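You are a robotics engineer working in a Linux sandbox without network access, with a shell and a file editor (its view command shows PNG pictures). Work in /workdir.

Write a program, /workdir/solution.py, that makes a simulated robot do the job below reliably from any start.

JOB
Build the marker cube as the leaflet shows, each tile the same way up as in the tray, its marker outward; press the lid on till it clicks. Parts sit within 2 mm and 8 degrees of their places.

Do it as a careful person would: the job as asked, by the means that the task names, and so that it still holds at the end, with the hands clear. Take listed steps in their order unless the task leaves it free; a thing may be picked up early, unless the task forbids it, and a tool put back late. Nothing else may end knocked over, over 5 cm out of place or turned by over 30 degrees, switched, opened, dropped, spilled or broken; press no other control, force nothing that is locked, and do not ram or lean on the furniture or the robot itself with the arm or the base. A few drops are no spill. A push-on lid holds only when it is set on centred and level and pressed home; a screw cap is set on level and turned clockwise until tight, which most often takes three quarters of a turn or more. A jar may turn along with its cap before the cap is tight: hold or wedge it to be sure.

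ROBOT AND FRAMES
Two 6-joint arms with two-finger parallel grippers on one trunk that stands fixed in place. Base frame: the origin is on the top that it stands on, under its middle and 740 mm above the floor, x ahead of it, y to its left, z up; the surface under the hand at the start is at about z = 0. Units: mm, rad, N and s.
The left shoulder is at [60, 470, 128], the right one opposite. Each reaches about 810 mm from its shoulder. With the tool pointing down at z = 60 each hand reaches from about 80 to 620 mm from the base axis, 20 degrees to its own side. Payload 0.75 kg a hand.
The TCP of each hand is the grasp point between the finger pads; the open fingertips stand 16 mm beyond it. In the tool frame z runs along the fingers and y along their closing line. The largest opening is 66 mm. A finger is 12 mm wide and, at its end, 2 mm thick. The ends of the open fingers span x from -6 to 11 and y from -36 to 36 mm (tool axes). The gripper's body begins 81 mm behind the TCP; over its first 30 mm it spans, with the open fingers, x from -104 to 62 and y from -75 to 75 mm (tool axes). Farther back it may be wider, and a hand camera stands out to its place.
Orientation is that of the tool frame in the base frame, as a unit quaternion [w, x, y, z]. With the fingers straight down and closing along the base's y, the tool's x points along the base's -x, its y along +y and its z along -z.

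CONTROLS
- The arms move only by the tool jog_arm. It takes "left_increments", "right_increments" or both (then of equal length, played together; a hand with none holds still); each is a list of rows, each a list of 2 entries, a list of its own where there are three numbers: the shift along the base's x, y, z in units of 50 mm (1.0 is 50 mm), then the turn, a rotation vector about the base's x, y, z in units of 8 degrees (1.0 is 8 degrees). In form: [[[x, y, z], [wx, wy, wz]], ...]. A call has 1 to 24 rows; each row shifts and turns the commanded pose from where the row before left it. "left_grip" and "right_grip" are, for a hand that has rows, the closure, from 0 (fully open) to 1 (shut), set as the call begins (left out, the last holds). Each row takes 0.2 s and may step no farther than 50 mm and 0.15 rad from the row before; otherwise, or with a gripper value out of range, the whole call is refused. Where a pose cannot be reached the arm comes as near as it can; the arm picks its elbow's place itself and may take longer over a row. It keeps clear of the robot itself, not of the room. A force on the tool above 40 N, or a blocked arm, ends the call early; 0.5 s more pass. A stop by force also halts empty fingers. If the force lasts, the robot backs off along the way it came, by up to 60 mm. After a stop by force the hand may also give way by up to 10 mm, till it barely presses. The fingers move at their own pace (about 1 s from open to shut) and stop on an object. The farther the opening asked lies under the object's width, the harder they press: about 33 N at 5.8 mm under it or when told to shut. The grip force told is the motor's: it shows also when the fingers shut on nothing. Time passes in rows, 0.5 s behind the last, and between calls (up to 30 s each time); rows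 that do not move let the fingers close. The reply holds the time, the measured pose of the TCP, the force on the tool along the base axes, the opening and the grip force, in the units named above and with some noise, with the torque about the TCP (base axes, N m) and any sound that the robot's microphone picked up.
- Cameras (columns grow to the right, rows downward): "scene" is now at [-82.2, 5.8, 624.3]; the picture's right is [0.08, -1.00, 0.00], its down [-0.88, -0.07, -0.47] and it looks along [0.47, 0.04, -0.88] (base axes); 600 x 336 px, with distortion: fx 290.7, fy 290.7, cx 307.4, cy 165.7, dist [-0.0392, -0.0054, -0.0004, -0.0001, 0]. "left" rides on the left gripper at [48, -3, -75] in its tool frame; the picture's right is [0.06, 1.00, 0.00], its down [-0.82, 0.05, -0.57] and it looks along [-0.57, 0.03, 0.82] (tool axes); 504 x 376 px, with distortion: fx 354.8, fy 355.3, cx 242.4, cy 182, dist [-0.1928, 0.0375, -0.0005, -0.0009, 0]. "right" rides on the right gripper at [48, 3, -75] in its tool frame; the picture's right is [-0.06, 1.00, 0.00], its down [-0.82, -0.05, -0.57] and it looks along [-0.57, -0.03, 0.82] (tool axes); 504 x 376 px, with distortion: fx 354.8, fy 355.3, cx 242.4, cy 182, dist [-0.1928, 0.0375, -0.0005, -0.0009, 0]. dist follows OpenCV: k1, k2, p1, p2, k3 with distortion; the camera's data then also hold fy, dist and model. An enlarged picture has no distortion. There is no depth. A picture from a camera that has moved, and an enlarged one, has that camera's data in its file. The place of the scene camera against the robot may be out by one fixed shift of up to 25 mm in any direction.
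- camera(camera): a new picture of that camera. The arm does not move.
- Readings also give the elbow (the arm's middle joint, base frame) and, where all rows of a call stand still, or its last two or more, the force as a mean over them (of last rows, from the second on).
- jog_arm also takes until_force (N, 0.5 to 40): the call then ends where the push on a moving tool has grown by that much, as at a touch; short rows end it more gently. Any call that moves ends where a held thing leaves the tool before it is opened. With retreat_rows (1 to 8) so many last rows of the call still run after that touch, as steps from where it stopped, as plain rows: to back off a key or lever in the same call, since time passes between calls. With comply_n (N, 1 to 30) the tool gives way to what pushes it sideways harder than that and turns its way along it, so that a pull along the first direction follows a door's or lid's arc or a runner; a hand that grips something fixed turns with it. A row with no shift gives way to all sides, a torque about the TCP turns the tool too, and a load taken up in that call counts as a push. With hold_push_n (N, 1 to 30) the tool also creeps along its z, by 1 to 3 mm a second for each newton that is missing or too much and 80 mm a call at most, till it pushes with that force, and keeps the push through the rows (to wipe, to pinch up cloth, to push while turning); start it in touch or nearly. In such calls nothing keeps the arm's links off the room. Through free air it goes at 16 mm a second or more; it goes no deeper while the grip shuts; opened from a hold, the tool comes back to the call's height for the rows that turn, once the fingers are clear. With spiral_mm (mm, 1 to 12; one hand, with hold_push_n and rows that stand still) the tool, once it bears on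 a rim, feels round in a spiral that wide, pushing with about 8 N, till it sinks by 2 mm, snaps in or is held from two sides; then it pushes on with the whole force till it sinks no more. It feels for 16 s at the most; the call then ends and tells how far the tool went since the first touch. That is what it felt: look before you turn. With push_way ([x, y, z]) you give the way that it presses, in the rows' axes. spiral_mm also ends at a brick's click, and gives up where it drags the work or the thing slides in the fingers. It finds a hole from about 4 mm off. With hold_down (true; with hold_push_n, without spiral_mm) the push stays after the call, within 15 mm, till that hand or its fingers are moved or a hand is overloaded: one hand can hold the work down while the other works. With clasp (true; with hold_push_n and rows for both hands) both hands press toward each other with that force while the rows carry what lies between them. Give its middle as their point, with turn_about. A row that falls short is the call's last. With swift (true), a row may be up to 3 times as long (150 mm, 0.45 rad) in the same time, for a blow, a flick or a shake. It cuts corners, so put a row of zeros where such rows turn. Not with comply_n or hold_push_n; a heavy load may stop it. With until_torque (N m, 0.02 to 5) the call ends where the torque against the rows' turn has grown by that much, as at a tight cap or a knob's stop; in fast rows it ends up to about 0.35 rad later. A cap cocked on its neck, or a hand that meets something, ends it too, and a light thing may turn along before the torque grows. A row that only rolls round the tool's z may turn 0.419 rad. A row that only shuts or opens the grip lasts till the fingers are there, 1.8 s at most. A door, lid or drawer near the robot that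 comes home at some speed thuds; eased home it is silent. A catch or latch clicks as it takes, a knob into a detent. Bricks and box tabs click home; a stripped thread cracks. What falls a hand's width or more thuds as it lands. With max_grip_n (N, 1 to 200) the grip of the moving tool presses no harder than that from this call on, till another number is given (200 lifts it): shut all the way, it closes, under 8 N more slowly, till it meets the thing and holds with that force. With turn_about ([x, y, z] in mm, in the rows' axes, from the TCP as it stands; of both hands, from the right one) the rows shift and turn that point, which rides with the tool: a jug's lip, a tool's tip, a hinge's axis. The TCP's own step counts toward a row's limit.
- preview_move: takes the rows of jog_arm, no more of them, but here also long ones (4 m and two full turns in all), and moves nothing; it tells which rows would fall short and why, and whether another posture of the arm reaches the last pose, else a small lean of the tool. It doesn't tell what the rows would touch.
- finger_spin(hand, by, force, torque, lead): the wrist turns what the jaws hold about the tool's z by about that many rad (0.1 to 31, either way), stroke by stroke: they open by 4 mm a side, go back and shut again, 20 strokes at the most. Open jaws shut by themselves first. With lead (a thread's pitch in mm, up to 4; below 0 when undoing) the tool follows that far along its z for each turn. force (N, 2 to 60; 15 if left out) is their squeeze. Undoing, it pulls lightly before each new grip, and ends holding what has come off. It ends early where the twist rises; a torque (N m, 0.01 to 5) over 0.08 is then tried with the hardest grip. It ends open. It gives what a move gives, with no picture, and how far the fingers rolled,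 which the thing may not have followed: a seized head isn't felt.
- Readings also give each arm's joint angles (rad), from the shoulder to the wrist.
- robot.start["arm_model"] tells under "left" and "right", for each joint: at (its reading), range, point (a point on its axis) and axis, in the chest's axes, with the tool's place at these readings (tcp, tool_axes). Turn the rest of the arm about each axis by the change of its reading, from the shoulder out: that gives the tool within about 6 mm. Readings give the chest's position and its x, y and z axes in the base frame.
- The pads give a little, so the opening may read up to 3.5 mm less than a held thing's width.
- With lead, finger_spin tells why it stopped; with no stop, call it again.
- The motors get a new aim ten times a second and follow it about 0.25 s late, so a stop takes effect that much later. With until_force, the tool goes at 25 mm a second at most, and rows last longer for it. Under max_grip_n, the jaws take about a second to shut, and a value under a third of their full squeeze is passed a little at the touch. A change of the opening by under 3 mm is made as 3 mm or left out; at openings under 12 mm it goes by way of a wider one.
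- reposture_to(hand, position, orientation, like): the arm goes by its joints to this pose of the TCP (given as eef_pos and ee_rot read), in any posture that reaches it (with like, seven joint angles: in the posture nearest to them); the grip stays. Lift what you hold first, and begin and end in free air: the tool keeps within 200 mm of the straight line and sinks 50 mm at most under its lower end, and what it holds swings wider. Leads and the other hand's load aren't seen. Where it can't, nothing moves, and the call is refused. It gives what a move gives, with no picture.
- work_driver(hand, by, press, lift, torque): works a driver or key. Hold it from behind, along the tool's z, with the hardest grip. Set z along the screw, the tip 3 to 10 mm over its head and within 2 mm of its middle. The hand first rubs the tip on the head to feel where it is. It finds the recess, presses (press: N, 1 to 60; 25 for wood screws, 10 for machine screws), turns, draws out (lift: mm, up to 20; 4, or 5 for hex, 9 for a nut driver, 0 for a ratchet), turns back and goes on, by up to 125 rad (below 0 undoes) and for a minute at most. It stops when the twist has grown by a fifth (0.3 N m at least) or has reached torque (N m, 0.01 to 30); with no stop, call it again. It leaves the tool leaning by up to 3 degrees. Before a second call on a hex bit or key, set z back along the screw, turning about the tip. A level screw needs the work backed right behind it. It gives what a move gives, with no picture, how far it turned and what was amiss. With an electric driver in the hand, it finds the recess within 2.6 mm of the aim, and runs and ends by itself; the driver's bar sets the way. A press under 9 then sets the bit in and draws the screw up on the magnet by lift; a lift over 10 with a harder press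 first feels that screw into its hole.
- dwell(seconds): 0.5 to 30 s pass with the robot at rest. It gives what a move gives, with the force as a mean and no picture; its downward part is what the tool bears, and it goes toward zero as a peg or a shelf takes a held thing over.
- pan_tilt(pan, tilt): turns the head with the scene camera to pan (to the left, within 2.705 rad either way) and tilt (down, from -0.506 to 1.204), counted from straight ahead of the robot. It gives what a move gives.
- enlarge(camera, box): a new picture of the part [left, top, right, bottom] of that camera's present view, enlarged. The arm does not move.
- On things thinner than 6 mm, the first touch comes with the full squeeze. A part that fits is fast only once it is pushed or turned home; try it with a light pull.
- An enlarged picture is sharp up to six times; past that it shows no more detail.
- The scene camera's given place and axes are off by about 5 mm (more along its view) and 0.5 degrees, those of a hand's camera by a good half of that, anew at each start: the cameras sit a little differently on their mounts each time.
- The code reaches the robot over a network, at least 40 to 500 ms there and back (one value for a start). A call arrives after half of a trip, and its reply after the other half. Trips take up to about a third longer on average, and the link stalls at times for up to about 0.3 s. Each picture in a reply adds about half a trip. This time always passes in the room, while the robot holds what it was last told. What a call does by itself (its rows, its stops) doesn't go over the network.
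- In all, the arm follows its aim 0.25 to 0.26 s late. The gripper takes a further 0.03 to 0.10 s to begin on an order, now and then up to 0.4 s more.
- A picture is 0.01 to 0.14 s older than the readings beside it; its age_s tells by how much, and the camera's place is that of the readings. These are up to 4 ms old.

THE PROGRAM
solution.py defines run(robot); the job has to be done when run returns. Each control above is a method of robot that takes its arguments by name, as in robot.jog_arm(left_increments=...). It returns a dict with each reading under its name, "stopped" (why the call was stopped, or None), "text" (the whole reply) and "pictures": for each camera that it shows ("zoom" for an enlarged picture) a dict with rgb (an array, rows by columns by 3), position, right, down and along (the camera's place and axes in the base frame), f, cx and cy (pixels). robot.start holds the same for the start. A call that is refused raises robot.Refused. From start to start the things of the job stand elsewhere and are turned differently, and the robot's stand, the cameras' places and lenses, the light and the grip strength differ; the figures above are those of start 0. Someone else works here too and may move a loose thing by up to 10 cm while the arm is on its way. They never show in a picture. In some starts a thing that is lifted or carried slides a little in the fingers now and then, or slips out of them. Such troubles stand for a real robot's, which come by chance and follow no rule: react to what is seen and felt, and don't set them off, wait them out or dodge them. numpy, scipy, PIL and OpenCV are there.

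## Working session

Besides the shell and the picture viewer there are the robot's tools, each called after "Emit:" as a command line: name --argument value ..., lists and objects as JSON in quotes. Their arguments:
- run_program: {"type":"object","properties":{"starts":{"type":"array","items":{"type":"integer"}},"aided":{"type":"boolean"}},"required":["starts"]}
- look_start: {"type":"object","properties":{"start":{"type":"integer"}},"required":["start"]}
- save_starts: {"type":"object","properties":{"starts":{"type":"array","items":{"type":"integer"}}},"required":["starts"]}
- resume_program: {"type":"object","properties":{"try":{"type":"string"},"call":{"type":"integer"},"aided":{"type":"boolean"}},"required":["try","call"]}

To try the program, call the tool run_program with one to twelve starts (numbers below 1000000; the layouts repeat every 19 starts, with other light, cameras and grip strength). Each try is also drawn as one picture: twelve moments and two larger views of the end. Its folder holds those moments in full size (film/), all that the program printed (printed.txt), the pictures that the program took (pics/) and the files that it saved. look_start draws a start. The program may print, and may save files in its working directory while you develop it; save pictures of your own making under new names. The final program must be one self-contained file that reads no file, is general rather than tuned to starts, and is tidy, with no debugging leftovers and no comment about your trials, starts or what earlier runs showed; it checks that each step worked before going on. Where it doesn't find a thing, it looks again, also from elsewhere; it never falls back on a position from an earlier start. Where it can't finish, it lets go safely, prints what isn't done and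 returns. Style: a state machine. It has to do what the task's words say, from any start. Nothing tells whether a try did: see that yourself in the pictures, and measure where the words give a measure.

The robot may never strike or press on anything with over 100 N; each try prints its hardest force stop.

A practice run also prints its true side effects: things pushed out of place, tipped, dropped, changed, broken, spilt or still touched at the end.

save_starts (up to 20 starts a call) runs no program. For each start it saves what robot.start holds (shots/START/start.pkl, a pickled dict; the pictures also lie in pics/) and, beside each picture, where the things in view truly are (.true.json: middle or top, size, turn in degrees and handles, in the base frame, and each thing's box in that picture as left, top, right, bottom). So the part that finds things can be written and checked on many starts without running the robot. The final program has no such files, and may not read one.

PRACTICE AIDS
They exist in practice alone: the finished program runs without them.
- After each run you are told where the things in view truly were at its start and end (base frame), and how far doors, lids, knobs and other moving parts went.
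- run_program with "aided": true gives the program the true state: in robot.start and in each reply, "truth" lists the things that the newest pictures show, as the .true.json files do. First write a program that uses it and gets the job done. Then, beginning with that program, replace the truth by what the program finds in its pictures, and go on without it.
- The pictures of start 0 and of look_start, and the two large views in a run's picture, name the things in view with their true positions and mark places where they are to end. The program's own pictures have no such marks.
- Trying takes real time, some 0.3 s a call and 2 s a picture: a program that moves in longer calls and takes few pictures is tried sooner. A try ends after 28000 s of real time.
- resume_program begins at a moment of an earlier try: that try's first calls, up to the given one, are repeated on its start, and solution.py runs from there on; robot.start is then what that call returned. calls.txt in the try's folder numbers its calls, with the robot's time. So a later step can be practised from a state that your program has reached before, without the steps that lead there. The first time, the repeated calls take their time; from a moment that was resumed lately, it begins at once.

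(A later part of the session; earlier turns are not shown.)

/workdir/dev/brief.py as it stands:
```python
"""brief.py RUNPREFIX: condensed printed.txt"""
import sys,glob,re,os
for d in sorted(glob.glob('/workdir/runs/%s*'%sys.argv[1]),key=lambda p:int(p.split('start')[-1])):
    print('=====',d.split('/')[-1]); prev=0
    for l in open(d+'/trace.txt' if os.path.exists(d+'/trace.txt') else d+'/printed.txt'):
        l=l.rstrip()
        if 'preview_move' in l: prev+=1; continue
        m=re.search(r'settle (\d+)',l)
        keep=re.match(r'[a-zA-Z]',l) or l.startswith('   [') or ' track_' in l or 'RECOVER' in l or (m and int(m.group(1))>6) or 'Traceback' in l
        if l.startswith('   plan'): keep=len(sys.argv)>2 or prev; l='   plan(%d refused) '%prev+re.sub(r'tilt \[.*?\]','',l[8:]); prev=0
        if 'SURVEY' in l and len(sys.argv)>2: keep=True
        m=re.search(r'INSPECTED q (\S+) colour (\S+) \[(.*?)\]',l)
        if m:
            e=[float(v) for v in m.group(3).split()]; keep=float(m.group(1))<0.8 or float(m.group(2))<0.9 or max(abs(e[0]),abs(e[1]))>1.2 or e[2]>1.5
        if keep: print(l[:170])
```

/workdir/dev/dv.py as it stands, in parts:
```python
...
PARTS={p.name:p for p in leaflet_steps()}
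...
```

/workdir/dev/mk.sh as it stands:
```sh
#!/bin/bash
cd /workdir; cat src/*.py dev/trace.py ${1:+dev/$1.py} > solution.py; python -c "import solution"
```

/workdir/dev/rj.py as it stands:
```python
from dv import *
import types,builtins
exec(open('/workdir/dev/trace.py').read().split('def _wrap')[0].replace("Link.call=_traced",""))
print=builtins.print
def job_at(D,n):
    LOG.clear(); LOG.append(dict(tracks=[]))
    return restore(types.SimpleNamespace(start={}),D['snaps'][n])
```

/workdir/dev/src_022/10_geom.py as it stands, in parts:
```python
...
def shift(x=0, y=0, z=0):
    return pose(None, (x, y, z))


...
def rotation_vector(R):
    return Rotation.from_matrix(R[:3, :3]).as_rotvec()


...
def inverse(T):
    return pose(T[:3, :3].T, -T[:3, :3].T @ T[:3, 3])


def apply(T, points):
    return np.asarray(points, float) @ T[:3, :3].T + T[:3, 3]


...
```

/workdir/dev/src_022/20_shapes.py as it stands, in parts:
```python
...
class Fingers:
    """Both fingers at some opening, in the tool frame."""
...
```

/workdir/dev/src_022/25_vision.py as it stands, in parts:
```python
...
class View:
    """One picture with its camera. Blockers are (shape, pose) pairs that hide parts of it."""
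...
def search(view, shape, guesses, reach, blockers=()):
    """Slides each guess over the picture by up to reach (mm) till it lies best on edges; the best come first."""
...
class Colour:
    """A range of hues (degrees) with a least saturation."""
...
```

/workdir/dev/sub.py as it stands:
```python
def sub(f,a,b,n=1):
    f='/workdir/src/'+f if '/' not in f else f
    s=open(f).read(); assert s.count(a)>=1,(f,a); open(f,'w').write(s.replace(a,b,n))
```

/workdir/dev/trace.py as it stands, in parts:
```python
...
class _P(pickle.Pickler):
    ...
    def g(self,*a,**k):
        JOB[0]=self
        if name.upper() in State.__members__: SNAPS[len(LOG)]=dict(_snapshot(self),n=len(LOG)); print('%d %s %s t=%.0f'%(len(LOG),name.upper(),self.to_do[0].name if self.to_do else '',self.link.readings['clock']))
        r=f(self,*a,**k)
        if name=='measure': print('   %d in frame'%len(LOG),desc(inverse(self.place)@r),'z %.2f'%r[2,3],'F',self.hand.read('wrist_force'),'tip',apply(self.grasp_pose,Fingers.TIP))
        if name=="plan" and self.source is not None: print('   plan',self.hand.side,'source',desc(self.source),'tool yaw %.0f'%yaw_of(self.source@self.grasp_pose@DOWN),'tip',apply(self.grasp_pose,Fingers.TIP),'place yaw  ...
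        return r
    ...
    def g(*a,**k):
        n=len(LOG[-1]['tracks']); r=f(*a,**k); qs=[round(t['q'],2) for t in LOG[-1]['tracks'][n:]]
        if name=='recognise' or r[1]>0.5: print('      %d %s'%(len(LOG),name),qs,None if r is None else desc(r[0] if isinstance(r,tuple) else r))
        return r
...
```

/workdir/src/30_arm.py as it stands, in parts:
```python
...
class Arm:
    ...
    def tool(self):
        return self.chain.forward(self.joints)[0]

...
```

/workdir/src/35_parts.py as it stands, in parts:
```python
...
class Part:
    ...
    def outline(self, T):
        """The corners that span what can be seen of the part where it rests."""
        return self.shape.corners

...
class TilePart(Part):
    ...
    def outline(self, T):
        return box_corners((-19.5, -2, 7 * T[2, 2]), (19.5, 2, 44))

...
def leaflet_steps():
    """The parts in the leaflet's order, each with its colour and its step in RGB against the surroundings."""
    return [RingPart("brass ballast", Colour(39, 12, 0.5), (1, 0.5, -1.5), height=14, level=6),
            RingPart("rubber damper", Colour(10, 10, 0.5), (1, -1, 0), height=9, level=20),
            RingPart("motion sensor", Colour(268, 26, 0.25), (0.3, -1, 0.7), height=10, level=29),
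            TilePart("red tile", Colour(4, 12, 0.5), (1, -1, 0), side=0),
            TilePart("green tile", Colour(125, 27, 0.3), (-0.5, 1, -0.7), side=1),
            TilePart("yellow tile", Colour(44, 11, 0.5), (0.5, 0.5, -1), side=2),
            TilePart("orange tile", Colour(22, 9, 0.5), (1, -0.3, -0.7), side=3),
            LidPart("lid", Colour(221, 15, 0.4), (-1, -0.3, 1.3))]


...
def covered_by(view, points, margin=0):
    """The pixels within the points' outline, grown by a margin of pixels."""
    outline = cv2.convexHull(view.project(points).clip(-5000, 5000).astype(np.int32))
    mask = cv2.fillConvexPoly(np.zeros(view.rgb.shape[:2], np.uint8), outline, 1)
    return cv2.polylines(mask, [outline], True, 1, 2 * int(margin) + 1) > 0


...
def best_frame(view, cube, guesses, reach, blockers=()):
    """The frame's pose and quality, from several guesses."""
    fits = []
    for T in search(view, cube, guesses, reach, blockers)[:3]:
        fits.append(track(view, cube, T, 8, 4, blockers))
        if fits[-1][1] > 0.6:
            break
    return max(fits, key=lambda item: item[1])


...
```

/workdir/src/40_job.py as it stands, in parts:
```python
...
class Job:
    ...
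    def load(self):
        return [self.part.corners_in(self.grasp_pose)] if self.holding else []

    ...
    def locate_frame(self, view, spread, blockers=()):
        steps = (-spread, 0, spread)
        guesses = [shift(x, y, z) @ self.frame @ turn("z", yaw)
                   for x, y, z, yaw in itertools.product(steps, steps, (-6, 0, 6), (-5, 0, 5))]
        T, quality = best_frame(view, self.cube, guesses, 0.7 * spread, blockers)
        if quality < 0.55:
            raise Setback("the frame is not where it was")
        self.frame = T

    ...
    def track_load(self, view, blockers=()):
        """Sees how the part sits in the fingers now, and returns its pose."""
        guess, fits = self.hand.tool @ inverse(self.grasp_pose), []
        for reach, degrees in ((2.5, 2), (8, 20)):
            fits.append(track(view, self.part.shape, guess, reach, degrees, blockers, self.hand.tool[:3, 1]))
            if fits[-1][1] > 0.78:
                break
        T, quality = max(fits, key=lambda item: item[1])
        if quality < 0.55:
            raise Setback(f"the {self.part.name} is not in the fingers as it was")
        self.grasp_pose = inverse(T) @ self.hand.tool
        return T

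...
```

```bash
cd /workdir; sed -i 's/float(m.group(1))<0.8 or float(m.group(2))<0.9/float(m.group(1))<0.7 or float(m.group(2))<0.7/' dev/brief.py; python dev/brief.py 023 | grep -v "heard: snap\|cube is built"; grep -h "plan " runs/023_*/trace.txt | grep -v "pitch -\?0$" | cut -c1-200; grep -v preview runs/023_start49/trace.txt | sed -n '/SURVEY lid/,$p' | head -30
```

```text
===== 023_start39
      200 track_frame Cube q 0.67 [145.03 -19.05  -4.2 ] yaw -70.8 tilt [0.2 0.3]
      217 track_frame Cube q 0.69 [153.23 -22.18   1.55] yaw -69.9 tilt [0.3 0.2]
===== 023_start42
      214 track_frame Cube q 0.70 [ 91.59 -20.58  -3.75] yaw -91.1 tilt [ 0.3 -0.3]
      241 INSPECTED q 0.68 colour 1.00 [-0.15 -0.24 -1.01] yaw -0.1 tilt [-0.6 -1.1]
      241 INSPECTED q 0.68 colour 1.00 [-0.14 -0.25 -1.01] yaw -0.1 tilt [-0.6 -1.2]
      241 INSPECTED q 0.68 colour 1.00 [-0.14 -0.25 -1.  ] yaw -0.1 tilt [-0.6 -1.2]
===== 023_start43
===== 023_start49
      187 track_frame Cube q 0.67 [209.41   4.14  -5.11] yaw -74.5 tilt [-0.2  0.1]
   settle 7 left [0.24 1.19 6.04]
      227 track_frame Cube q 0.68 [209.21   4.55  -5.49] yaw -73.2 tilt [-0.   0.1]
approach: the lid is not where it was
234 RECOVER lid t=339
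===== 023_start50
   settle 7 left [0.26 0.93 4.37]
      215 track_frame Cube q 0.69 [185.72 -20.63   0.76] yaw -97.2 tilt [ 0.2 -0.1]
===== 023_start51
   settle 7 left [0.17 0.7  4.49]
   settle 8 left [-0.01  0.04  2.74]
===== 023_start52
      57 track_load Ring q 0.54 [97.96  8.51 38.48] yaw 11.2 tilt [-1.4 -0.8]
===== 023_start53
===== 023_start54
===== 023_start55
      210 track_frame Cube q 0.69 [169.03  24.2   -4.3 ] yaw -76.4 tilt [-0.1 -0.2]
===== 023_start56
   settle 12 left [0.2  0.16 3.32]
   settle 8 left [0.21 0.99 3.87]
===== 023_start57
      13 track_frame Cube q 0.04 [156.92 -39.66   0.18] yaw -117.1 tilt [-1.8 -0.2]
sight_frame: the frame is not where it was
13 RECOVER brass ballast t=20
   settle 12 left [0.87 2.2  7.92]
   settle 7 left [0.4  1.01 5.2 ]
   settle 11 left [0.02 0.81 5.35]
   plan right source [ 203.56 -197.08    4.  ] yaw -90.4 tilt [-0.5 -0.4] tool yaw -1 tip [ 0.  0. 27.] place yaw -176 pitch 10
227 SURVEY lid t=325
      230 best_frame [0.69] [217.59  -2.18   3.72] yaw -73.5 tilt [-0.2  0.3]
      231 recognise [1.0, 1.0, 1.0, 1.0, 1.0] [127.37 131.13   8.33] yaw 88.2 tilt [-0.5 -1.2]
   plan left source [126.76 130.77  10.  ] yaw 88.2 tilt [-0.5 -1.2] tool yaw 88 tip [-13.   0.  -2.] place yaw -74 pitch 0
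232 APPROACH lid t=331
      234 recognise [] None
      234 recognise [] None
approach: the lid is not where it was
234 RECOVER lid t=339
236 SURVEY lid t=342
      239 best_frame [0.68] [217.51  -2.17   3.85] yaw -73.5 tilt [-0.2  0.3]
      240 recognise [1.0, 1.0, 1.0, 1.0, 1.0] [189.75 174.53   9.54] yaw 86.8 tilt [-0.7 -0.9]
   plan left source [189.53 174.39  10.  ] yaw 86.8 tilt [-0.7 -0.9] tool yaw 87 tip [-13.   0.  -2.] place yaw -73 pitch 0
241 SIGHT_FRAME lid t=347
      243 best_frame [0.76] [213.05   4.78  -0.06] yaw -73.1 tilt [ 0.1 -0. ]
   plan left source [189.53 174.39  10.  ] yaw 86.8 tilt [-0.7 -0.9] tool yaw 87 tip [-13.   0.  -2.] place yaw -73 pitch 0
246 APPROACH lid t=360
      248 recognise [0.98] [181.12 179.72  11.34] yaw 86.8 tilt [-0.2  0.2]
      250 approach Plate q 1.00 [180.81 179.61  11.56] yaw 86.8 tilt [-0.2  0.2]
250 GRASP lid t=367
   settle 1 left [-0.24  1.02 -0.43]
254 CARRY lid t=374
      257 best_frame [0.83] [211.98   3.06   1.06] yaw -73.2 tilt [-0.1 -0. ]
257 ENGAGE lid t=381
   259 in frame [-0.79 -0.59 10.47] yaw 0.8 tilt [0.3 0.5] z 60.47 F [6.3, -20.2, -0.7] tip [-13.07  -0.1   -2.15]
   settle 1 left [ 0.19 -0.29  3.63]
   262 in frame [-0.46 -0.06  2.56] yaw 0.5 tilt [0.2 1. ] z 52.56 F [-2.2, 5.6, 2.0] tip [-13.09  -0.1   -2.14]
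262 RELEASE lid t=388
   264 in frame [ 0.1  -0.12  2.56] yaw 0.2 tilt [ 0.1 -0.2] z 52.56 F [5.2, -20.2, 0.6] tip [-13.09  -0.09  -2.15]
265 INSPECT lid t=392
```

```bash
cd /workdir/dev; cat > t30.py <<'E'
"""slides in the fingers: from the grasp to the first look over the frame"""
from rj import *
for d in [g for a in sys.argv[1:] for g in sorted(glob.glob('/workdir/runs/%s*'%a))]:
    D=load(d); out=[]; S=D['snaps']; ks=sorted(S)
    for a,b in zip(ks,ks[1:]):
        if S[a]['job']['state'][1]=='CARRY' and S[b]['job']['state'][1]=='ENGAGE':
            g0,g1=S[a]['job']['grasp_pose'],S[b]['job']['grasp_pose']
            c=PARTS[S[a]['job']['to_do'][0][1]].shape.centre
            dp=apply(inverse(g1),c)-apply(inverse(g0),c); dr=np.degrees(rotation_vector(inverse(g1)@g0))
            if max(abs(dp[0]),abs(dp[2]))>2.2 or abs(dr[1])>4: out.append('%s d%s r%s'%(S[a]['job']['to_do'][0][1][:3],dp.round(1),dr.round(0)))
    if out: print(d[-11:],' | '.join(out))
E
python t30.py 021 022 023
```

```text
021_start26 yel d[0.8 0.5 2.5] r[1. 1. 0.]
021_start27 ora d[-0.1  0.2  2.6] r[1. 0. 0.]
021_start28 red d[ 1.2 -0.1 -0.2] r[ 1. -4. -0.]
021_start32 gre d[ 0.8 -0.5  5.7] r[ 0.  0. -0.]
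021_start34 yel d[ 0.1 -0.4  6.6] r[ 0.  0. -0.]
022_start39 rub d[-0.3  0.   2.5] r[-1. -1. -0.]
022_start42 bra d[ 1.2 -1.3  7.7] r[-2. -1. -0.] | gre d[-0.3 -0.6  2.6] r[1. 0. 0.]
022_start45 rub d[-0.6  0.5  2.3] r[-0. -1. -0.]
023_start42 yel d[-0.1  0.3  3.4] r[1. 0. 0.]
023_start52 red d[ 0.5 -0.6 11.2] r[-0.  0.  0.]
023_start57 yel d[ 0.9 -0.8  2.4] r[0. 1. 0.]
```

```bash
cd /workdir; grep -v preview runs/023_start52/trace.txt | sed -n '/SURVEY red/,/SURVEY green/p' | cut -c1-180; grep -v preview runs/021_start34/trace.txt runs/021_start34/printed.txt 2>/dev/null -h| sed -n '/GRASP yellow/,/SURVEY orange/p' | cut -c1-180; grep -v preview runs/023_start52/trace.txt | sed -n '/CARRY rubber/,/SURVEY motion/p' | cut -c1-180
```

```text
86 SURVEY red tile t=131
      89 best_frame [0.72] [96.64  1.73  4.43] yaw -78.8 tilt [0.4 0.1]
      90 recognise [1.0, 0.94, 0.93, 0.92, 1.0] [ 144.81 -158.52    7.04] yaw -89.0 tilt [ 0.1 -0.1]
   plan right source [ 146.05 -159.34    4.  ] yaw -89.0 tilt [ 0.1 -0.1] tool yaw 1 tip [ 0.  0. 27.] place yaw 11 pitch 0
91 SIGHT_FRAME red tile t=137
      93 best_frame [0.83] [104.14  22.5   -4.25] yaw -77.3 tilt [ 1.3 -3. ]
   plan right source [ 146.05 -159.34    4.  ] yaw -89.0 tilt [ 0.1 -0.1] tool yaw 1 tip [ 0.  0. 27.] place yaw 11 pitch 0
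96 APPROACH red tile t=148
      98 recognise [0.93] [ 138.65 -143.99    1.37] yaw -88.8 tilt [-0.1 -0.5]
      100 approach Plate q 0.97 [ 139.06 -143.91    1.72] yaw -88.9 tilt [ 0.1 -0.7]
100 GRASP red tile t=154
   settle 1 left [ 0.1  -0.69 -0.07]
104 CARRY red tile t=161
      106 best_frame [0.84] [86.96 13.92 -4.97] yaw -78.9 tilt [-0.1 -0.3]
106 ENGAGE red tile t=165
   108 in frame [ 0.56 -0.29 48.93] yaw -0.3 tilt [ 0.1 -0.1] z 54.93 F [0.5, -19.9, -4.2] tip [ 0.12  0.61 37.99]
   settle 1 left [0.2  0.59 3.64]
   111 in frame [ 0.43 -0.29 39.54] yaw -0.3 tilt [-0.1 -1.1] z 45.54 F [0.5, -4.2, 2.7] tip [ 0.13  0.61 38.03]
111 RELEASE red tile t=171
   113 in frame [ 0.43 -0.26  7.35] yaw -0.0 tilt [-0.1 -0.6] z 13.35 F [-0.9, 4.9, 6.7] tip [ 0.09  0.55 38.16]
114 INSPECT red tile t=176
      116 INSPECTED q 1.00 colour 1.00 [-0.26 -0.03  0.2 ] yaw 0.1 tilt [0.1 0. ]
116 SURVEY green tile t=178
164 GRASP yellow tile t=196
   settle 1 left [ 0.03 -0.26  0.64]
168 CARRY yellow tile t=202
      171 best_frame [0.69] [201.12  -8.56  -1.55] yaw -76.8 tilt [ 0.6 -1.2]
171 ENGAGE yellow tile t=210
   173 in frame [-0.72 -0.46 48.32] yaw 0.1 tilt [ 0.3 -0.1] z 54.32 F [8.1, 21.6, 1.6] tip [-0.    0.11 34.13]
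   settle 2 left [0.02 0.83 3.7 ]
   177 in frame [-0.43  0.14 37.58] yaw 0.1 tilt [0.7 1.7] z 43.58 F [-1.7, -6.9, 1.2] tip [-0.02  0.13 34.11]
177 RELEASE yellow tile t=216
   179 in frame [ 0.24 -0.11 11.86] yaw -0.1 tilt [-0.2 -0.4] z 17.86 F [0.7, 4.1, 5.4] tip [-0.02  0.08 34.19]
180 INSPECT yellow tile t=219
      182 INSPECTED q 1.00 colour 1.00 [ 0.29 -0.04  0.02] yaw -0.1 tilt [ 0.3 -0.1]
182 SURVEY orange tile t=221
48 CARRY rubber damper t=75
      50 best_frame [0.88] [98.2   9.15 -0.64] yaw -79.0 tilt [-0.1 -0. ]
50 ENGAGE rubber damper t=80
   52 in frame [-0.03  0.18 25.71] yaw 0.2 tilt [-0.3 -0.7] z 45.71 F [-2.0, 15.6, -0.2] tip [-1.36 -0.29  4.15]
   settle 1 left [-0.09 -1.55  5.38]
   55 in frame [ 1.04 -0.45 17.26] yaw 0.1 tilt [ 0.1 -3.1] z 37.26 F [0.2, 5.4, 6.4] tip [-2.21 -0.28  5.85]
55 RELEASE rubber damper t=86
      57 track_load Ring q 0.54 [97.96  8.51 38.48] yaw 11.2 tilt [-1.4 -0.8]
   57 in frame [3.04 0.32 9.38] yaw -0.4 tilt [  3.2 -15.5] z 29.38 F [1.1, -6.3, 22.6] tip [-3.   -0.07  3.71]
58 INSPECT rubber damper t=91
      60 INSPECTED q 0.93 colour 1.00 [-0.02 -0.1   0.25] yaw -0.0 tilt [ 0.8 -1.4]
60 SURVEY motion sensor t=94
```

```bash
cd /workdir; ls runs | sed 's/_start.*//' | uniq -c | tr '\n' ' '; python - <<'E'
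import glob,re,os
import numpy as np
for d in sorted(glob.glob('/workdir/runs/0*')):
    f=d+'/trace.txt' if os.path.exists(d+'/trace.txt') else d+'/printed.txt'
    if not os.path.exists(f): continue
    part=None; z={}
    for l in open(f):
        m=re.match(r'\d+ [A-Z_]+ (.*) t=',l)
        if m: part=m.group(1)
        m=re.search(r'in frame.* tip \[(.*?)\]',l)
        if m: z.setdefault(part,[]).append(float(m.group(1).split()[2]))
    nom=lambda p:27 if 'tile' in p else -2 if p=='lid' else 2.5
    out=['%s %s'%(p,np.round(np.array(v)-nom(p),1)) for p,v in z.items() if p and max(v)-nom(p)>3.4]
    if out: print(d[-11:],*out)
E
```

```text
      1 002       1 003       1 004       1 005       1 006       3 007       2 008       1 009       1 010       1 011       1 012       1 013       1 014       1 015       1 016       1 017       6 018      12 019       1 020      12 021      12 022      12 023 /014_start6 rubber damper [3.  4.1 0.5] red tile [8.  8.1 8.2] green tile [7.3 7.3 7.3 7.3 7.3 7.3 7.3 7.3 7.3 7.3 7.3 7.3 7.3 7.3 7.3 7.3]
/015_start6 red tile [10.6 10.6 10.7] green tile [8.3 8.2 8.2 8.2] yellow tile [8.  8.  8.1]
/016_start6 rubber damper [2.9 3.6 0.7] red tile [8.9 9.  9.1] green tile [9.2 9.2 9.2] yellow tile [13.  13.1 13.1] orange tile [8.2 8.2 8.3]
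018_start10 red tile [3.7 3.8 3.9] green tile [4.1 4.2 4.2] yellow tile [5.7 5.7 5.7 5.7 5.8] orange tile [4.2 4.  5.4]
018_start11 red tile [4.1 4.1 4.2] green tile [4.4 4.4 4.5] yellow tile [4.1 4.1 4.2] orange tile [4.6 4.6 4.8] lid [3.3 3.3 3.3 3.2 3.9 3.8 3.8 3.8]
018_start12 red tile [4.5 4.4 4.4 4.5 4.6] green tile [4.6 4.6 4.6 4.6 4.6 4.6 4.6 4.7] yellow tile [4.7 4.7 4.8 4.9] orange tile [4.1 3.9 4.1]
/018_start7 red tile [7.6 7.6 7.8] green tile [5.1 5.1 5.1 5.1 5.1] yellow tile [5.4 5.4 5.5] orange tile [4.4 4.3 4.4 4.2 4.6]
/018_start8 red tile [4.8 4.8 4.8 4.8 4.9 4.8 4.8 4.8 4.8 4.8 4.8 4.8 4.8 4.8] green tile [14.6 14.5 14.5 14.5 14.4] yellow tile [4.9 4.9 5.  4.9 4.9 5.  5. ] orange tile [4.2 4.2 4.5]
/018_start9 red tile [10.6 10.6 10.8] green tile [10.4 10.4 10.2] yellow tile [3.8 3.8 3.8 3.8 4. ] orange tile [11.9 11.8 11.8 11.9]
019_start13 orange tile [4.9 4.9 4.9 4.9 4.9 5.1]
019_start16 rubber damper [ 2.8  3.8 -1.7]
019_start17 green tile [5.3 5.3 5.3 5.3] yellow tile [4.2 4.2 4.2 4.2 4.2 4.2 4.2 4.2 4.3]
019_start18 rubber damper [ 4.   4.3 -0.2]
019_start22 brass ballast [5.6 5.7 5.6 5.6 5.6 5.7 5.7] rubber damper [2.1 2.6 2.7 3.5] yellow tile [4.6 4.6 4.6 4.6 4.6 4.7]
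019_start23 rubber damper [2.5 4.6 0.8]
021_start25 rubber damper [2.8 3.8 0.6]
021_start28 rubber damper [3.7 4.5 4.2 1.1]
021_start31 rubber damper [3.  2.9 3.4 0.6]
021_start32 green tile [5. 5. 5.]
021_start34 yellow tile [7.1 7.1 7.2]
022_start37 rubber damper [2.2 3.4 0.3]
022_start39 rubber damper [3.2 3.6 3.8 0.9]
022_start42 brass ballast [7.7 7.7 7.8]
022_start44 rubber damper [2.7 4.  0.7]
023_start42 yellow tile [3.6 3.6 3.7]
023_start52 red tile [11.  11.  11.2]
023_start56 orange tile [3.4 3.4 3.3 3.5]
023_start57 green tile [0.3 0.3 0.3 3.8 3.8]
```

```bash
cd /workdir/dev; cat > t31.py <<'E'
from rj import *
rows=[]
for d in [g for a in ('021','022','023') for g in sorted(glob.glob('/workdir/runs/%s*'%a))]:
    D=load(d); S=D['snaps']; ks=sorted(S)
    for a,b in zip(ks,ks[1:]):
        if S[a]['job']['state'][1]=='CARRY' and S[b]['job']['state'][1]=='ENGAGE' and 'tile' in S[a]['job']['to_do'][0][1]:
            g0,g1=S[a]['job']['grasp_pose'],S[b]['job']['grasp_pose']; side=S[a]['job']['hand'][1]
            dz=apply(g1,Fingers.TIP)[2]-apply(g0,Fingers.TIP)[2]
            r=[D['log'][a-k]['last'] for k in (3,2,1)]
            rows.append((dz,d[-7:],S[a]['job']['to_do'][0][1][:3],apply(g0,Fingers.TIP).round(1),[x[side+'_wrist_force'] for x in r[1:]],r[2][side+'_gripper_force'],(np.array(r[2][side+'_eef_pos'])-r[1][side+'_eef_pos']).round(1),(np.array(r[1][side+'_eef_pos'])-r[0][side+'_eef_pos']).round(1)))
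rows.sort(key=lambda r:-r[0])
for r in rows[:12]+rows[60:66]: print('%.1f'%r[0],*r[1:])
print(np.percentile([r[0] for r in rows],[5,25,50,75,90,95]))
E
python t31.py
```

```text
11.2 start52 red [ 0.7  0.1 26.9] [[-0.7, -7.4, 1.1], [-1.3, -1.2, -11.2]] 25.1 [ 0.2 -0.7 11.9] [0.5 0.5 0.2]
6.6 start34 yel [ 0.3  0.  27.6] [[-3.0, -7.5, 0.8], [-0.2, -0.8, -10.0]] 22.8 [ 0.  -0.2 13.3] [-0.3  1.5  0.1]
5.7 start32 gre [ 0.4  0.1 26.3] [[-0.4, -3.4, 5.9], [2.0, 1.1, -10.4]] 21.8 [ 0.4  0.3 12.3] [ 0.  -0.1 -0.3]
3.4 start42 yel [-0.4 -0.3 27.2] [[-3.1, -8.8, 3.5], [-1.5, -1.3, -10.2]] 21.5 [-0.6 -0.6 12.4] [0.8 0.7 0. ]
2.6 start42 gre [ 0.4  0.5 26.8] [[-0.5, -9.6, 2.2], [-0.5, -0.6, -10.8]] 22.1 [ 0.   0.  12.9] [0. 1. 0.]
2.6 start27 ora [-0.2  0.7 26.9] [[-1.0, -4.2, 3.7], [-0.5, 0.1, -9.5]] 23.9 [ 0.3 -0.4 13. ] [0.3 0.8 0.2]
2.5 start26 yel [-0.6  0.  27.6] [[-2.5, -4.1, 3.0], [-0.5, 0.9, -9.7]] 23.4 [ 0.4  0.4 11.8] [1.2 1.2 0. ]
2.4 start57 yel [ 0.7  0.3 27.8] [[-5.7, -8.4, -0.7], [0.5, 1.7, -10.1]] 21.9 [ 0.6 -0.7 12.5] [1.  1.2 0.4]
2.1 start42 red [-0.3  0.1 28.1] [[0.8, 3.3, 9.1], [-1.2, -1.7, -10.4]] 21.6 [-0.2 -0.8 11.9] [ 0.  -0.3 -1.1]
1.2 start31 yel [ 0.4  0.3 25.8] [[-4.7, -8.6, -0.4], [-0.7, -0.1, -9.5]] 22.3 [-0.4 -0.1 14.1] [0.5 0.5 0.4]
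1.1 start47 ora [-0.9 -0.4 27.5] [[0.4, 0.6, -0.6], [0.4, 0.4, -8.6]] 22.4 [ 0.  -0.4 11.3] [0.1 1.1 2. ]
1.0 start43 ora [-0.2 -0.7 27.8] [[2.4, -20.3, -0.7], [2.3, -17.9, -2.4]] 21.6 [-0.1 -0.6 12.9] [-0.1  0.   0.6]
-0.0 start26 red [-0.3 -0.4 26.5] [[0.5, 0.3, -0.1], [0.5, 0.3, -8.8]] 23.6 [-0.1 -0.2 12.5] [-0.4 -0.6 -0.6]
-0.0 start53 red [ 0.4  0.2 26.6] [[0.3, -0.7, 4.1], [-1.0, -0.6, -10.0]] 22.5 [ 0.3  0.  13. ] [-0.1 -0.1 -0.1]
-0.0 start38 gre [-0.6 -0.5 27.8] [[-0.2, -0.5, 9.3], [1.0, 1.9, -10.0]] 24.9 [ 0.2  0.9 11.9] [ 0.2  0.  -0.4]
-0.0 start45 gre [ 0.7  0.2 27.4] [[0.8, -3.7, 1.6], [1.7, 1.8, -10.0]] 21.8 [ 0.  -0.2 12.5] [-0.1 -0.1 -0.4]
-0.0 start50 ora [ 0.2 -0.1 26.4] [[-1.6, -6.6, 2.1], [-0.5, -0.9, -9.8]] 21.9 [-0.5 -0.9 12.5] [0.3 0.6 0.3]
-0.1 start40 yel [-0.7  0.5 27. ] [[0.8, 0.6, 7.7], [-1.7, -1.1, -10.4]] 22.3 [-0.2 -0.7 12.7] [-0.1 -0.2 -0.2]
[-1.01 -0.46 -0.11  0.3   0.68  2.38]
```

```bash
cd /workdir/dev; cat > e.py <<'E'
from sub import sub
sub('40_job.py','''        guess, fits = self.hand.tool @ inverse(self.grasp_pose), []
        for reach, degrees in ((2.5, 2), (8, 20)):
            fits.append(''','''        fits = []
        for slide, reach, degrees in ((0, 2.5, 2), (3, 8, 20), (12, 6, 6)):
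            guess = shift(z=-slide) @ self.hand.tool @ inverse(self.grasp_pose)
            fits.append(''')
E
python e.py; cat > t32.py <<'E'
from rj import *
import collections
res=collections.defaultdict(list)
for d in sorted(glob.glob('/workdir/runs/023*'))[:4]:
    D=load(d); S=D['snaps']; ks=sorted(S)
    for a,b in zip(ks,ks[1:]):
        if S[a]['job']['state'][1]=='CARRY' and S[b]['job']['state'][1]=='ENGAGE':
            job=job_at(D,b); h=job.hand; g=job.grasp_pose.copy()
            view=View(D['log'][b-1]['reply']['pictures'][h.side],h.tool@h.mount,[(Fingers(h.opening),h.tool)])
            for sl in ((5,9,13,16) if 'tile' in job.part.name else (3,6,9)):
                job.grasp_pose=g@shift(z=sl)
                try: job.track_load(view); e=np.linalg.norm(job.grasp_pose[:3,3]-g[:3,3])
                except Setback: e=99
                res[job.part.name.split()[-1],sl].append(round(float(e),1))
for k,v in res.items(): print(k,v)
E
time python t32.py
```

```text
('ballast', 3) [0.0, 0.0, 0.0, 0.0]
('ballast', 6) [0.0, 0.0, 0.0, 0.0]
('ballast', 9) [0.0, 0.0, 0.0, 0.0]
('damper', 3) [0.0, 0.0, 0.0, 0.0]
('damper', 6) [0.0, 0.0, 0.0, 0.0]
('damper', 9) [0.0, 0.0, 0.0, 0.1]
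('sensor', 3) [0.0, 0.0, 0.0, 0.0]
('sensor', 6) [0.0, 0.0, 0.0, 0.0]
('sensor', 9) [0.0, 0.0, 0.0, 0.0]
('tile', 5) [0.0, 0.0, 0.0, 0.0, 0.0, 0.0, 0.0, 0.0, 0.0, 0.0, 0.0, 0.0, 0.0, 0.0, 0.0, 0.0]
('tile', 9) [0.0, 0.0, 0.0, 0.0, 0.0, 0.0, 0.0, 0.0, 0.0, 0.0, 0.0, 0.0, 0.0, 0.0, 0.0, 0.0]
('tile', 13) [0.0, 0.0, 0.0, 0.0, 0.0, 0.0, 0.0, 0.0, 0.0, 0.0, 0.0, 0.0, 0.0, 0.0, 0.0, 0.0]
('tile', 16) [0.0, 0.0, 0.0, 0.0, 0.0, 0.0, 0.0, 0.0, 0.0, 0.0, 0.0, 0.0, 0.0, 0.0, 0.0, 0.0]
('lid', 3) [0.0, 0.0, 0.0, 0.0]
('lid', 6) [0.0, 0.0, 0.0, 0.0]
('lid', 9) [0.0, 0.0, 0.0, 0.0]
real	0m10.237s
user	0m10.149s
sys	0m0.280s
```

```bash
cd /workdir/dev; cat > t33.py <<'E'
"""hue and saturation of the parts in the head's and the hands' pictures"""
from rj import *
import collections
res=collections.defaultdict(list)
for d in [g for a in sys.argv[1:] for g in sorted(glob.glob('/workdir/runs/%s*'%a))]:
    D=load(d)
    for L in D['log']:
        ts=[t for t in L['tracks'] if t['by']=='recognise' and t['q']>0.8]
        if not ts: continue
        t=max(ts,key=lambda t:t['q']); part=[p for p in PARTS.values() if p.shape is t['shape']][0]
        pic=list(L['reply']['pictures'].values())[0]; v=View(pic,t['pose'],t['vb'])
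        m=cv2.erode(covered_by(v,apply(t['T'],part.outline(t['T']))).astype(np.uint8),np.ones((3,3),np.uint8))>0
        hsv=cv2.cvtColor(v.rgb[m][None].astype(np.float32)/255,cv2.COLOR_RGB2HSV)[0]
        off=(hsv[:,0]-part.colour.hue+180)%360-180; k=(abs(off)<35)&(hsv[:,1]>np.percentile(hsv[:,1],70))
        if k.sum()>5: res[part.name,'head' if L['args']['camera']=='scene' else 'hand'].append((np.median(off[k]),np.median(hsv[k,1]),np.median(hsv[k,2])))
for (n,c),v in sorted(res.items()):
    v=np.array(v); p=PARTS[n].colour; print('%-14s %s n=%d'%(n,c,len(v)),'hue %d+-%d: off min %.1f mean %.1f max %.1f sd %.1f'%(p.hue,p.tolerance,v[:,0].min(),v[:,0].mean(),v[:,0].max(),v[:,0].std()),'sat>%.2f: %.2f..%.2f'%(p.saturation,v[:,1].min(),v[:,1].max()),'val %.2f..%.2f'%(v[:,2].min(),v[:,2].max()))
E
time python t33.py 021 022 023
```

```text
brass ballast  hand n=36 hue 39+-12: off min -5.1 mean -0.2 max 2.6 sd 1.7 sat>0.50: 0.70..0.81 val 0.51..0.86
brass ballast  head n=38 hue 39+-12: off min -1.8 mean 0.5 max 4.2 sd 1.3 sat>0.50: 0.67..0.78 val 0.63..1.00
green tile     hand n=36 hue 125+-27: off min -13.9 mean -1.1 max 10.6 sd 5.9 sat>0.30: 0.46..0.54 val 0.27..0.59
green tile     head n=35 hue 125+-27: off min -14.5 mean 0.5 max 10.8 sd 7.2 sat>0.30: 0.47..0.51 val 0.36..0.72
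lid            hand n=35 hue 221+-15: off min -1.0 mean 0.5 max 4.7 sd 1.0 sat>0.40: 0.53..0.69 val 0.44..0.85
lid            head n=36 hue 221+-15: off min -2.5 mean -0.7 max 1.4 sd 0.9 sat>0.40: 0.59..0.69 val 0.65..1.00
motion sensor  hand n=36 hue 268+-26: off min -6.4 mean 1.8 max 21.3 sd 6.8 sat>0.25: 0.44..0.58 val 0.40..0.71
motion sensor  head n=37 hue 268+-26: off min -5.9 mean 2.3 max 14.7 sd 4.9 sat>0.25: 0.48..0.57 val 0.51..0.83
orange tile    hand n=37 hue 22+-9: off min -2.8 mean -0.8 max 1.5 sd 0.8 sat>0.50: 0.75..0.91 val 0.31..0.91
orange tile    head n=31 hue 22+-9: off min -1.6 mean -0.7 max 0.4 sd 0.6 sat>0.50: 0.72..0.81 val 0.66..0.94
red tile       hand n=36 hue 4+-12: off min 0.3 mean 1.8 max 3.3 sd 0.7 sat>0.50: 0.69..0.79 val 0.44..0.76
red tile       head n=36 hue 4+-12: off min -0.1 mean 1.7 max 3.6 sd 0.9 sat>0.50: 0.70..0.80 val 0.51..0.81
rubber damper  hand n=37 hue 10+-10: off min -3.2 mean 0.7 max 2.3 sd 0.9 sat>0.50: 0.69..0.80 val 0.46..0.81
rubber damper  head n=37 hue 10+-10: off min -0.8 mean 1.0 max 2.6 sd 0.8 sat>0.50: 0.66..0.76 val 0.48..0.87
yellow tile    hand n=36 hue 44+-11: off min -3.4 mean -0.1 max 5.3 sd 1.7 sat>0.50: 0.70..0.84 val 0.56..0.99
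yellow tile    head n=36 hue 44+-11: off min -2.6 mean 0.2 max 3.2 sd 1.3 sat>0.50: 0.77..0.85 val 0.67..0.99
real	0m2.394s
user	0m1.983s
sys	0m0.507s
```

```bash
cd /workdir/dev; cat > t34.py <<'E'
"""qualities of the accepted fits"""
from rj import *
import collections
res=collections.defaultdict(list)
for d in [g for a in sys.argv[1:] for g in sorted(glob.glob('/workdir/runs/%s*'%a))]:
    D=load(d); S=D['snaps']; ks=np.array(sorted(S))
    for i,L in enumerate(D['log']):
        st=S[ks[ks<=i][-1]]['job']; 
        for by in set(t['by'] for t in L['tracks']):
            q=max(t['q'] for t in L['tracks'] if t['by']==by)
            name=st['to_do'][0][1].split()[-1]
            res[st['state'][1],by,name].append((round(q,2),d[-2:]))
for k,v in sorted(res.items()):
    v.sort()
    if v[0][0]<0.72: print(*k,len(v),'median',v[len(v)//2][0],v[:4])
E
python t34.py 022 023; python - <<'E'
from sub import sub
sub('35_parts.py','Colour(268, 26, 0.25)','Colour(274, 32, 0.2)')
E
```

```text
APPROACH approach damper 25 median 0.95 [(0.07, '40'), (0.93, '40'), (0.93, '48'), (0.93, '50')]
APPROACH approach lid 24 median 1.0 [(0.06, '37'), (1.0, '37'), (1.0, '38'), (1.0, '39')]
CARRY best_frame ballast 25 median 0.86 [(0.29, '42'), (0.78, '49'), (0.81, '47'), (0.82, '39')]
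CARRY best_frame lid 23 median 0.83 [(0.67, '39'), (0.7, '39'), (0.7, '47'), (0.72, '55')]
CARRY best_frame tile 95 median 0.78 [(0.66, '55'), (0.67, '38'), (0.68, '39'), (0.68, '56')]
ENGAGE track_frame lid 48 median 0.82 [(0.62, '39'), (0.66, '39'), (0.69, '39'), (0.69, '45')]
ENGAGE track_frame tile 217 median 0.85 [(0.68, '38'), (0.69, '38'), (0.71, '38'), (0.73, '39')]
ENGAGE track_load ballast 54 median 0.82 [(0.71, '40'), (0.73, '56'), (0.74, '51'), (0.75, '40')]
INSPECT inspect lid 46 median 1.0 [(0.56, '46'), (0.68, '42'), (0.69, '45'), (0.99, '42')]
INSPECT track_frame lid 46 median 0.8 [(0.67, '39'), (0.7, '39'), (0.7, '55'), (0.71, '39')]
INSPECT track_frame tile 99 median 0.83 [(0.67, '39'), (0.67, '42'), (0.67, '48'), (0.68, '49')]
RELEASE track_frame lid 23 median 0.83 [(0.67, '39'), (0.73, '39'), (0.74, '46'), (0.75, '55')]
RELEASE track_frame tile 95 median 0.84 [(0.67, '49'), (0.68, '38'), (0.69, '39'), (0.71, '39')]
SIGHT_FRAME best_frame ballast 25 median 0.78 [(0.71, '45'), (0.74, '37'), (0.74, '38'), (0.74, '40')]
SIGHT_FRAME track_frame ballast 25 median 0.84 [(0.04, '57'), (0.74, '40'), (0.74, '47'), (0.77, '55')]
SURVEY best_frame ballast 26 median 0.72 [(0.64, '38'), (0.65, '57'), (0.66, '57'), (0.67, '54')]
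SURVEY best_frame damper 25 median 0.71 [(0.66, '57'), (0.67, '38'), (0.67, '54'), (0.68, '48')]
SURVEY best_frame lid 25 median 0.68 [(0.59, '57'), (0.62, '37'), (0.62, '37'), (0.63, '38')]
SURVEY best_frame sensor 24 median 0.72 [(0.65, '54'), (0.66, '38'), (0.66, '57'), (0.68, '53')]
SURVEY best_frame tile 107 median 0.71 [(0.57, '57'), (0.6, '57'), (0.61, '38'), (0.62, '38')]
SURVEY recognise tile 98 median 0.99 [(0.14, '39'), (0.2, '39'), (0.77, '47'), (0.77, '50')]
```

```bash
cd /workdir; sed -i 's/if quality < 0.55:/if quality < 0.5:/' src/40_job.py; grep -n "quality <" src/40_job.py; dev/mk.sh
```

```text
269:        if quality < 0.5:
275:        if quality < 0.5:
297:        if quality < 0.6:
337:        if quality < 0.5:
```

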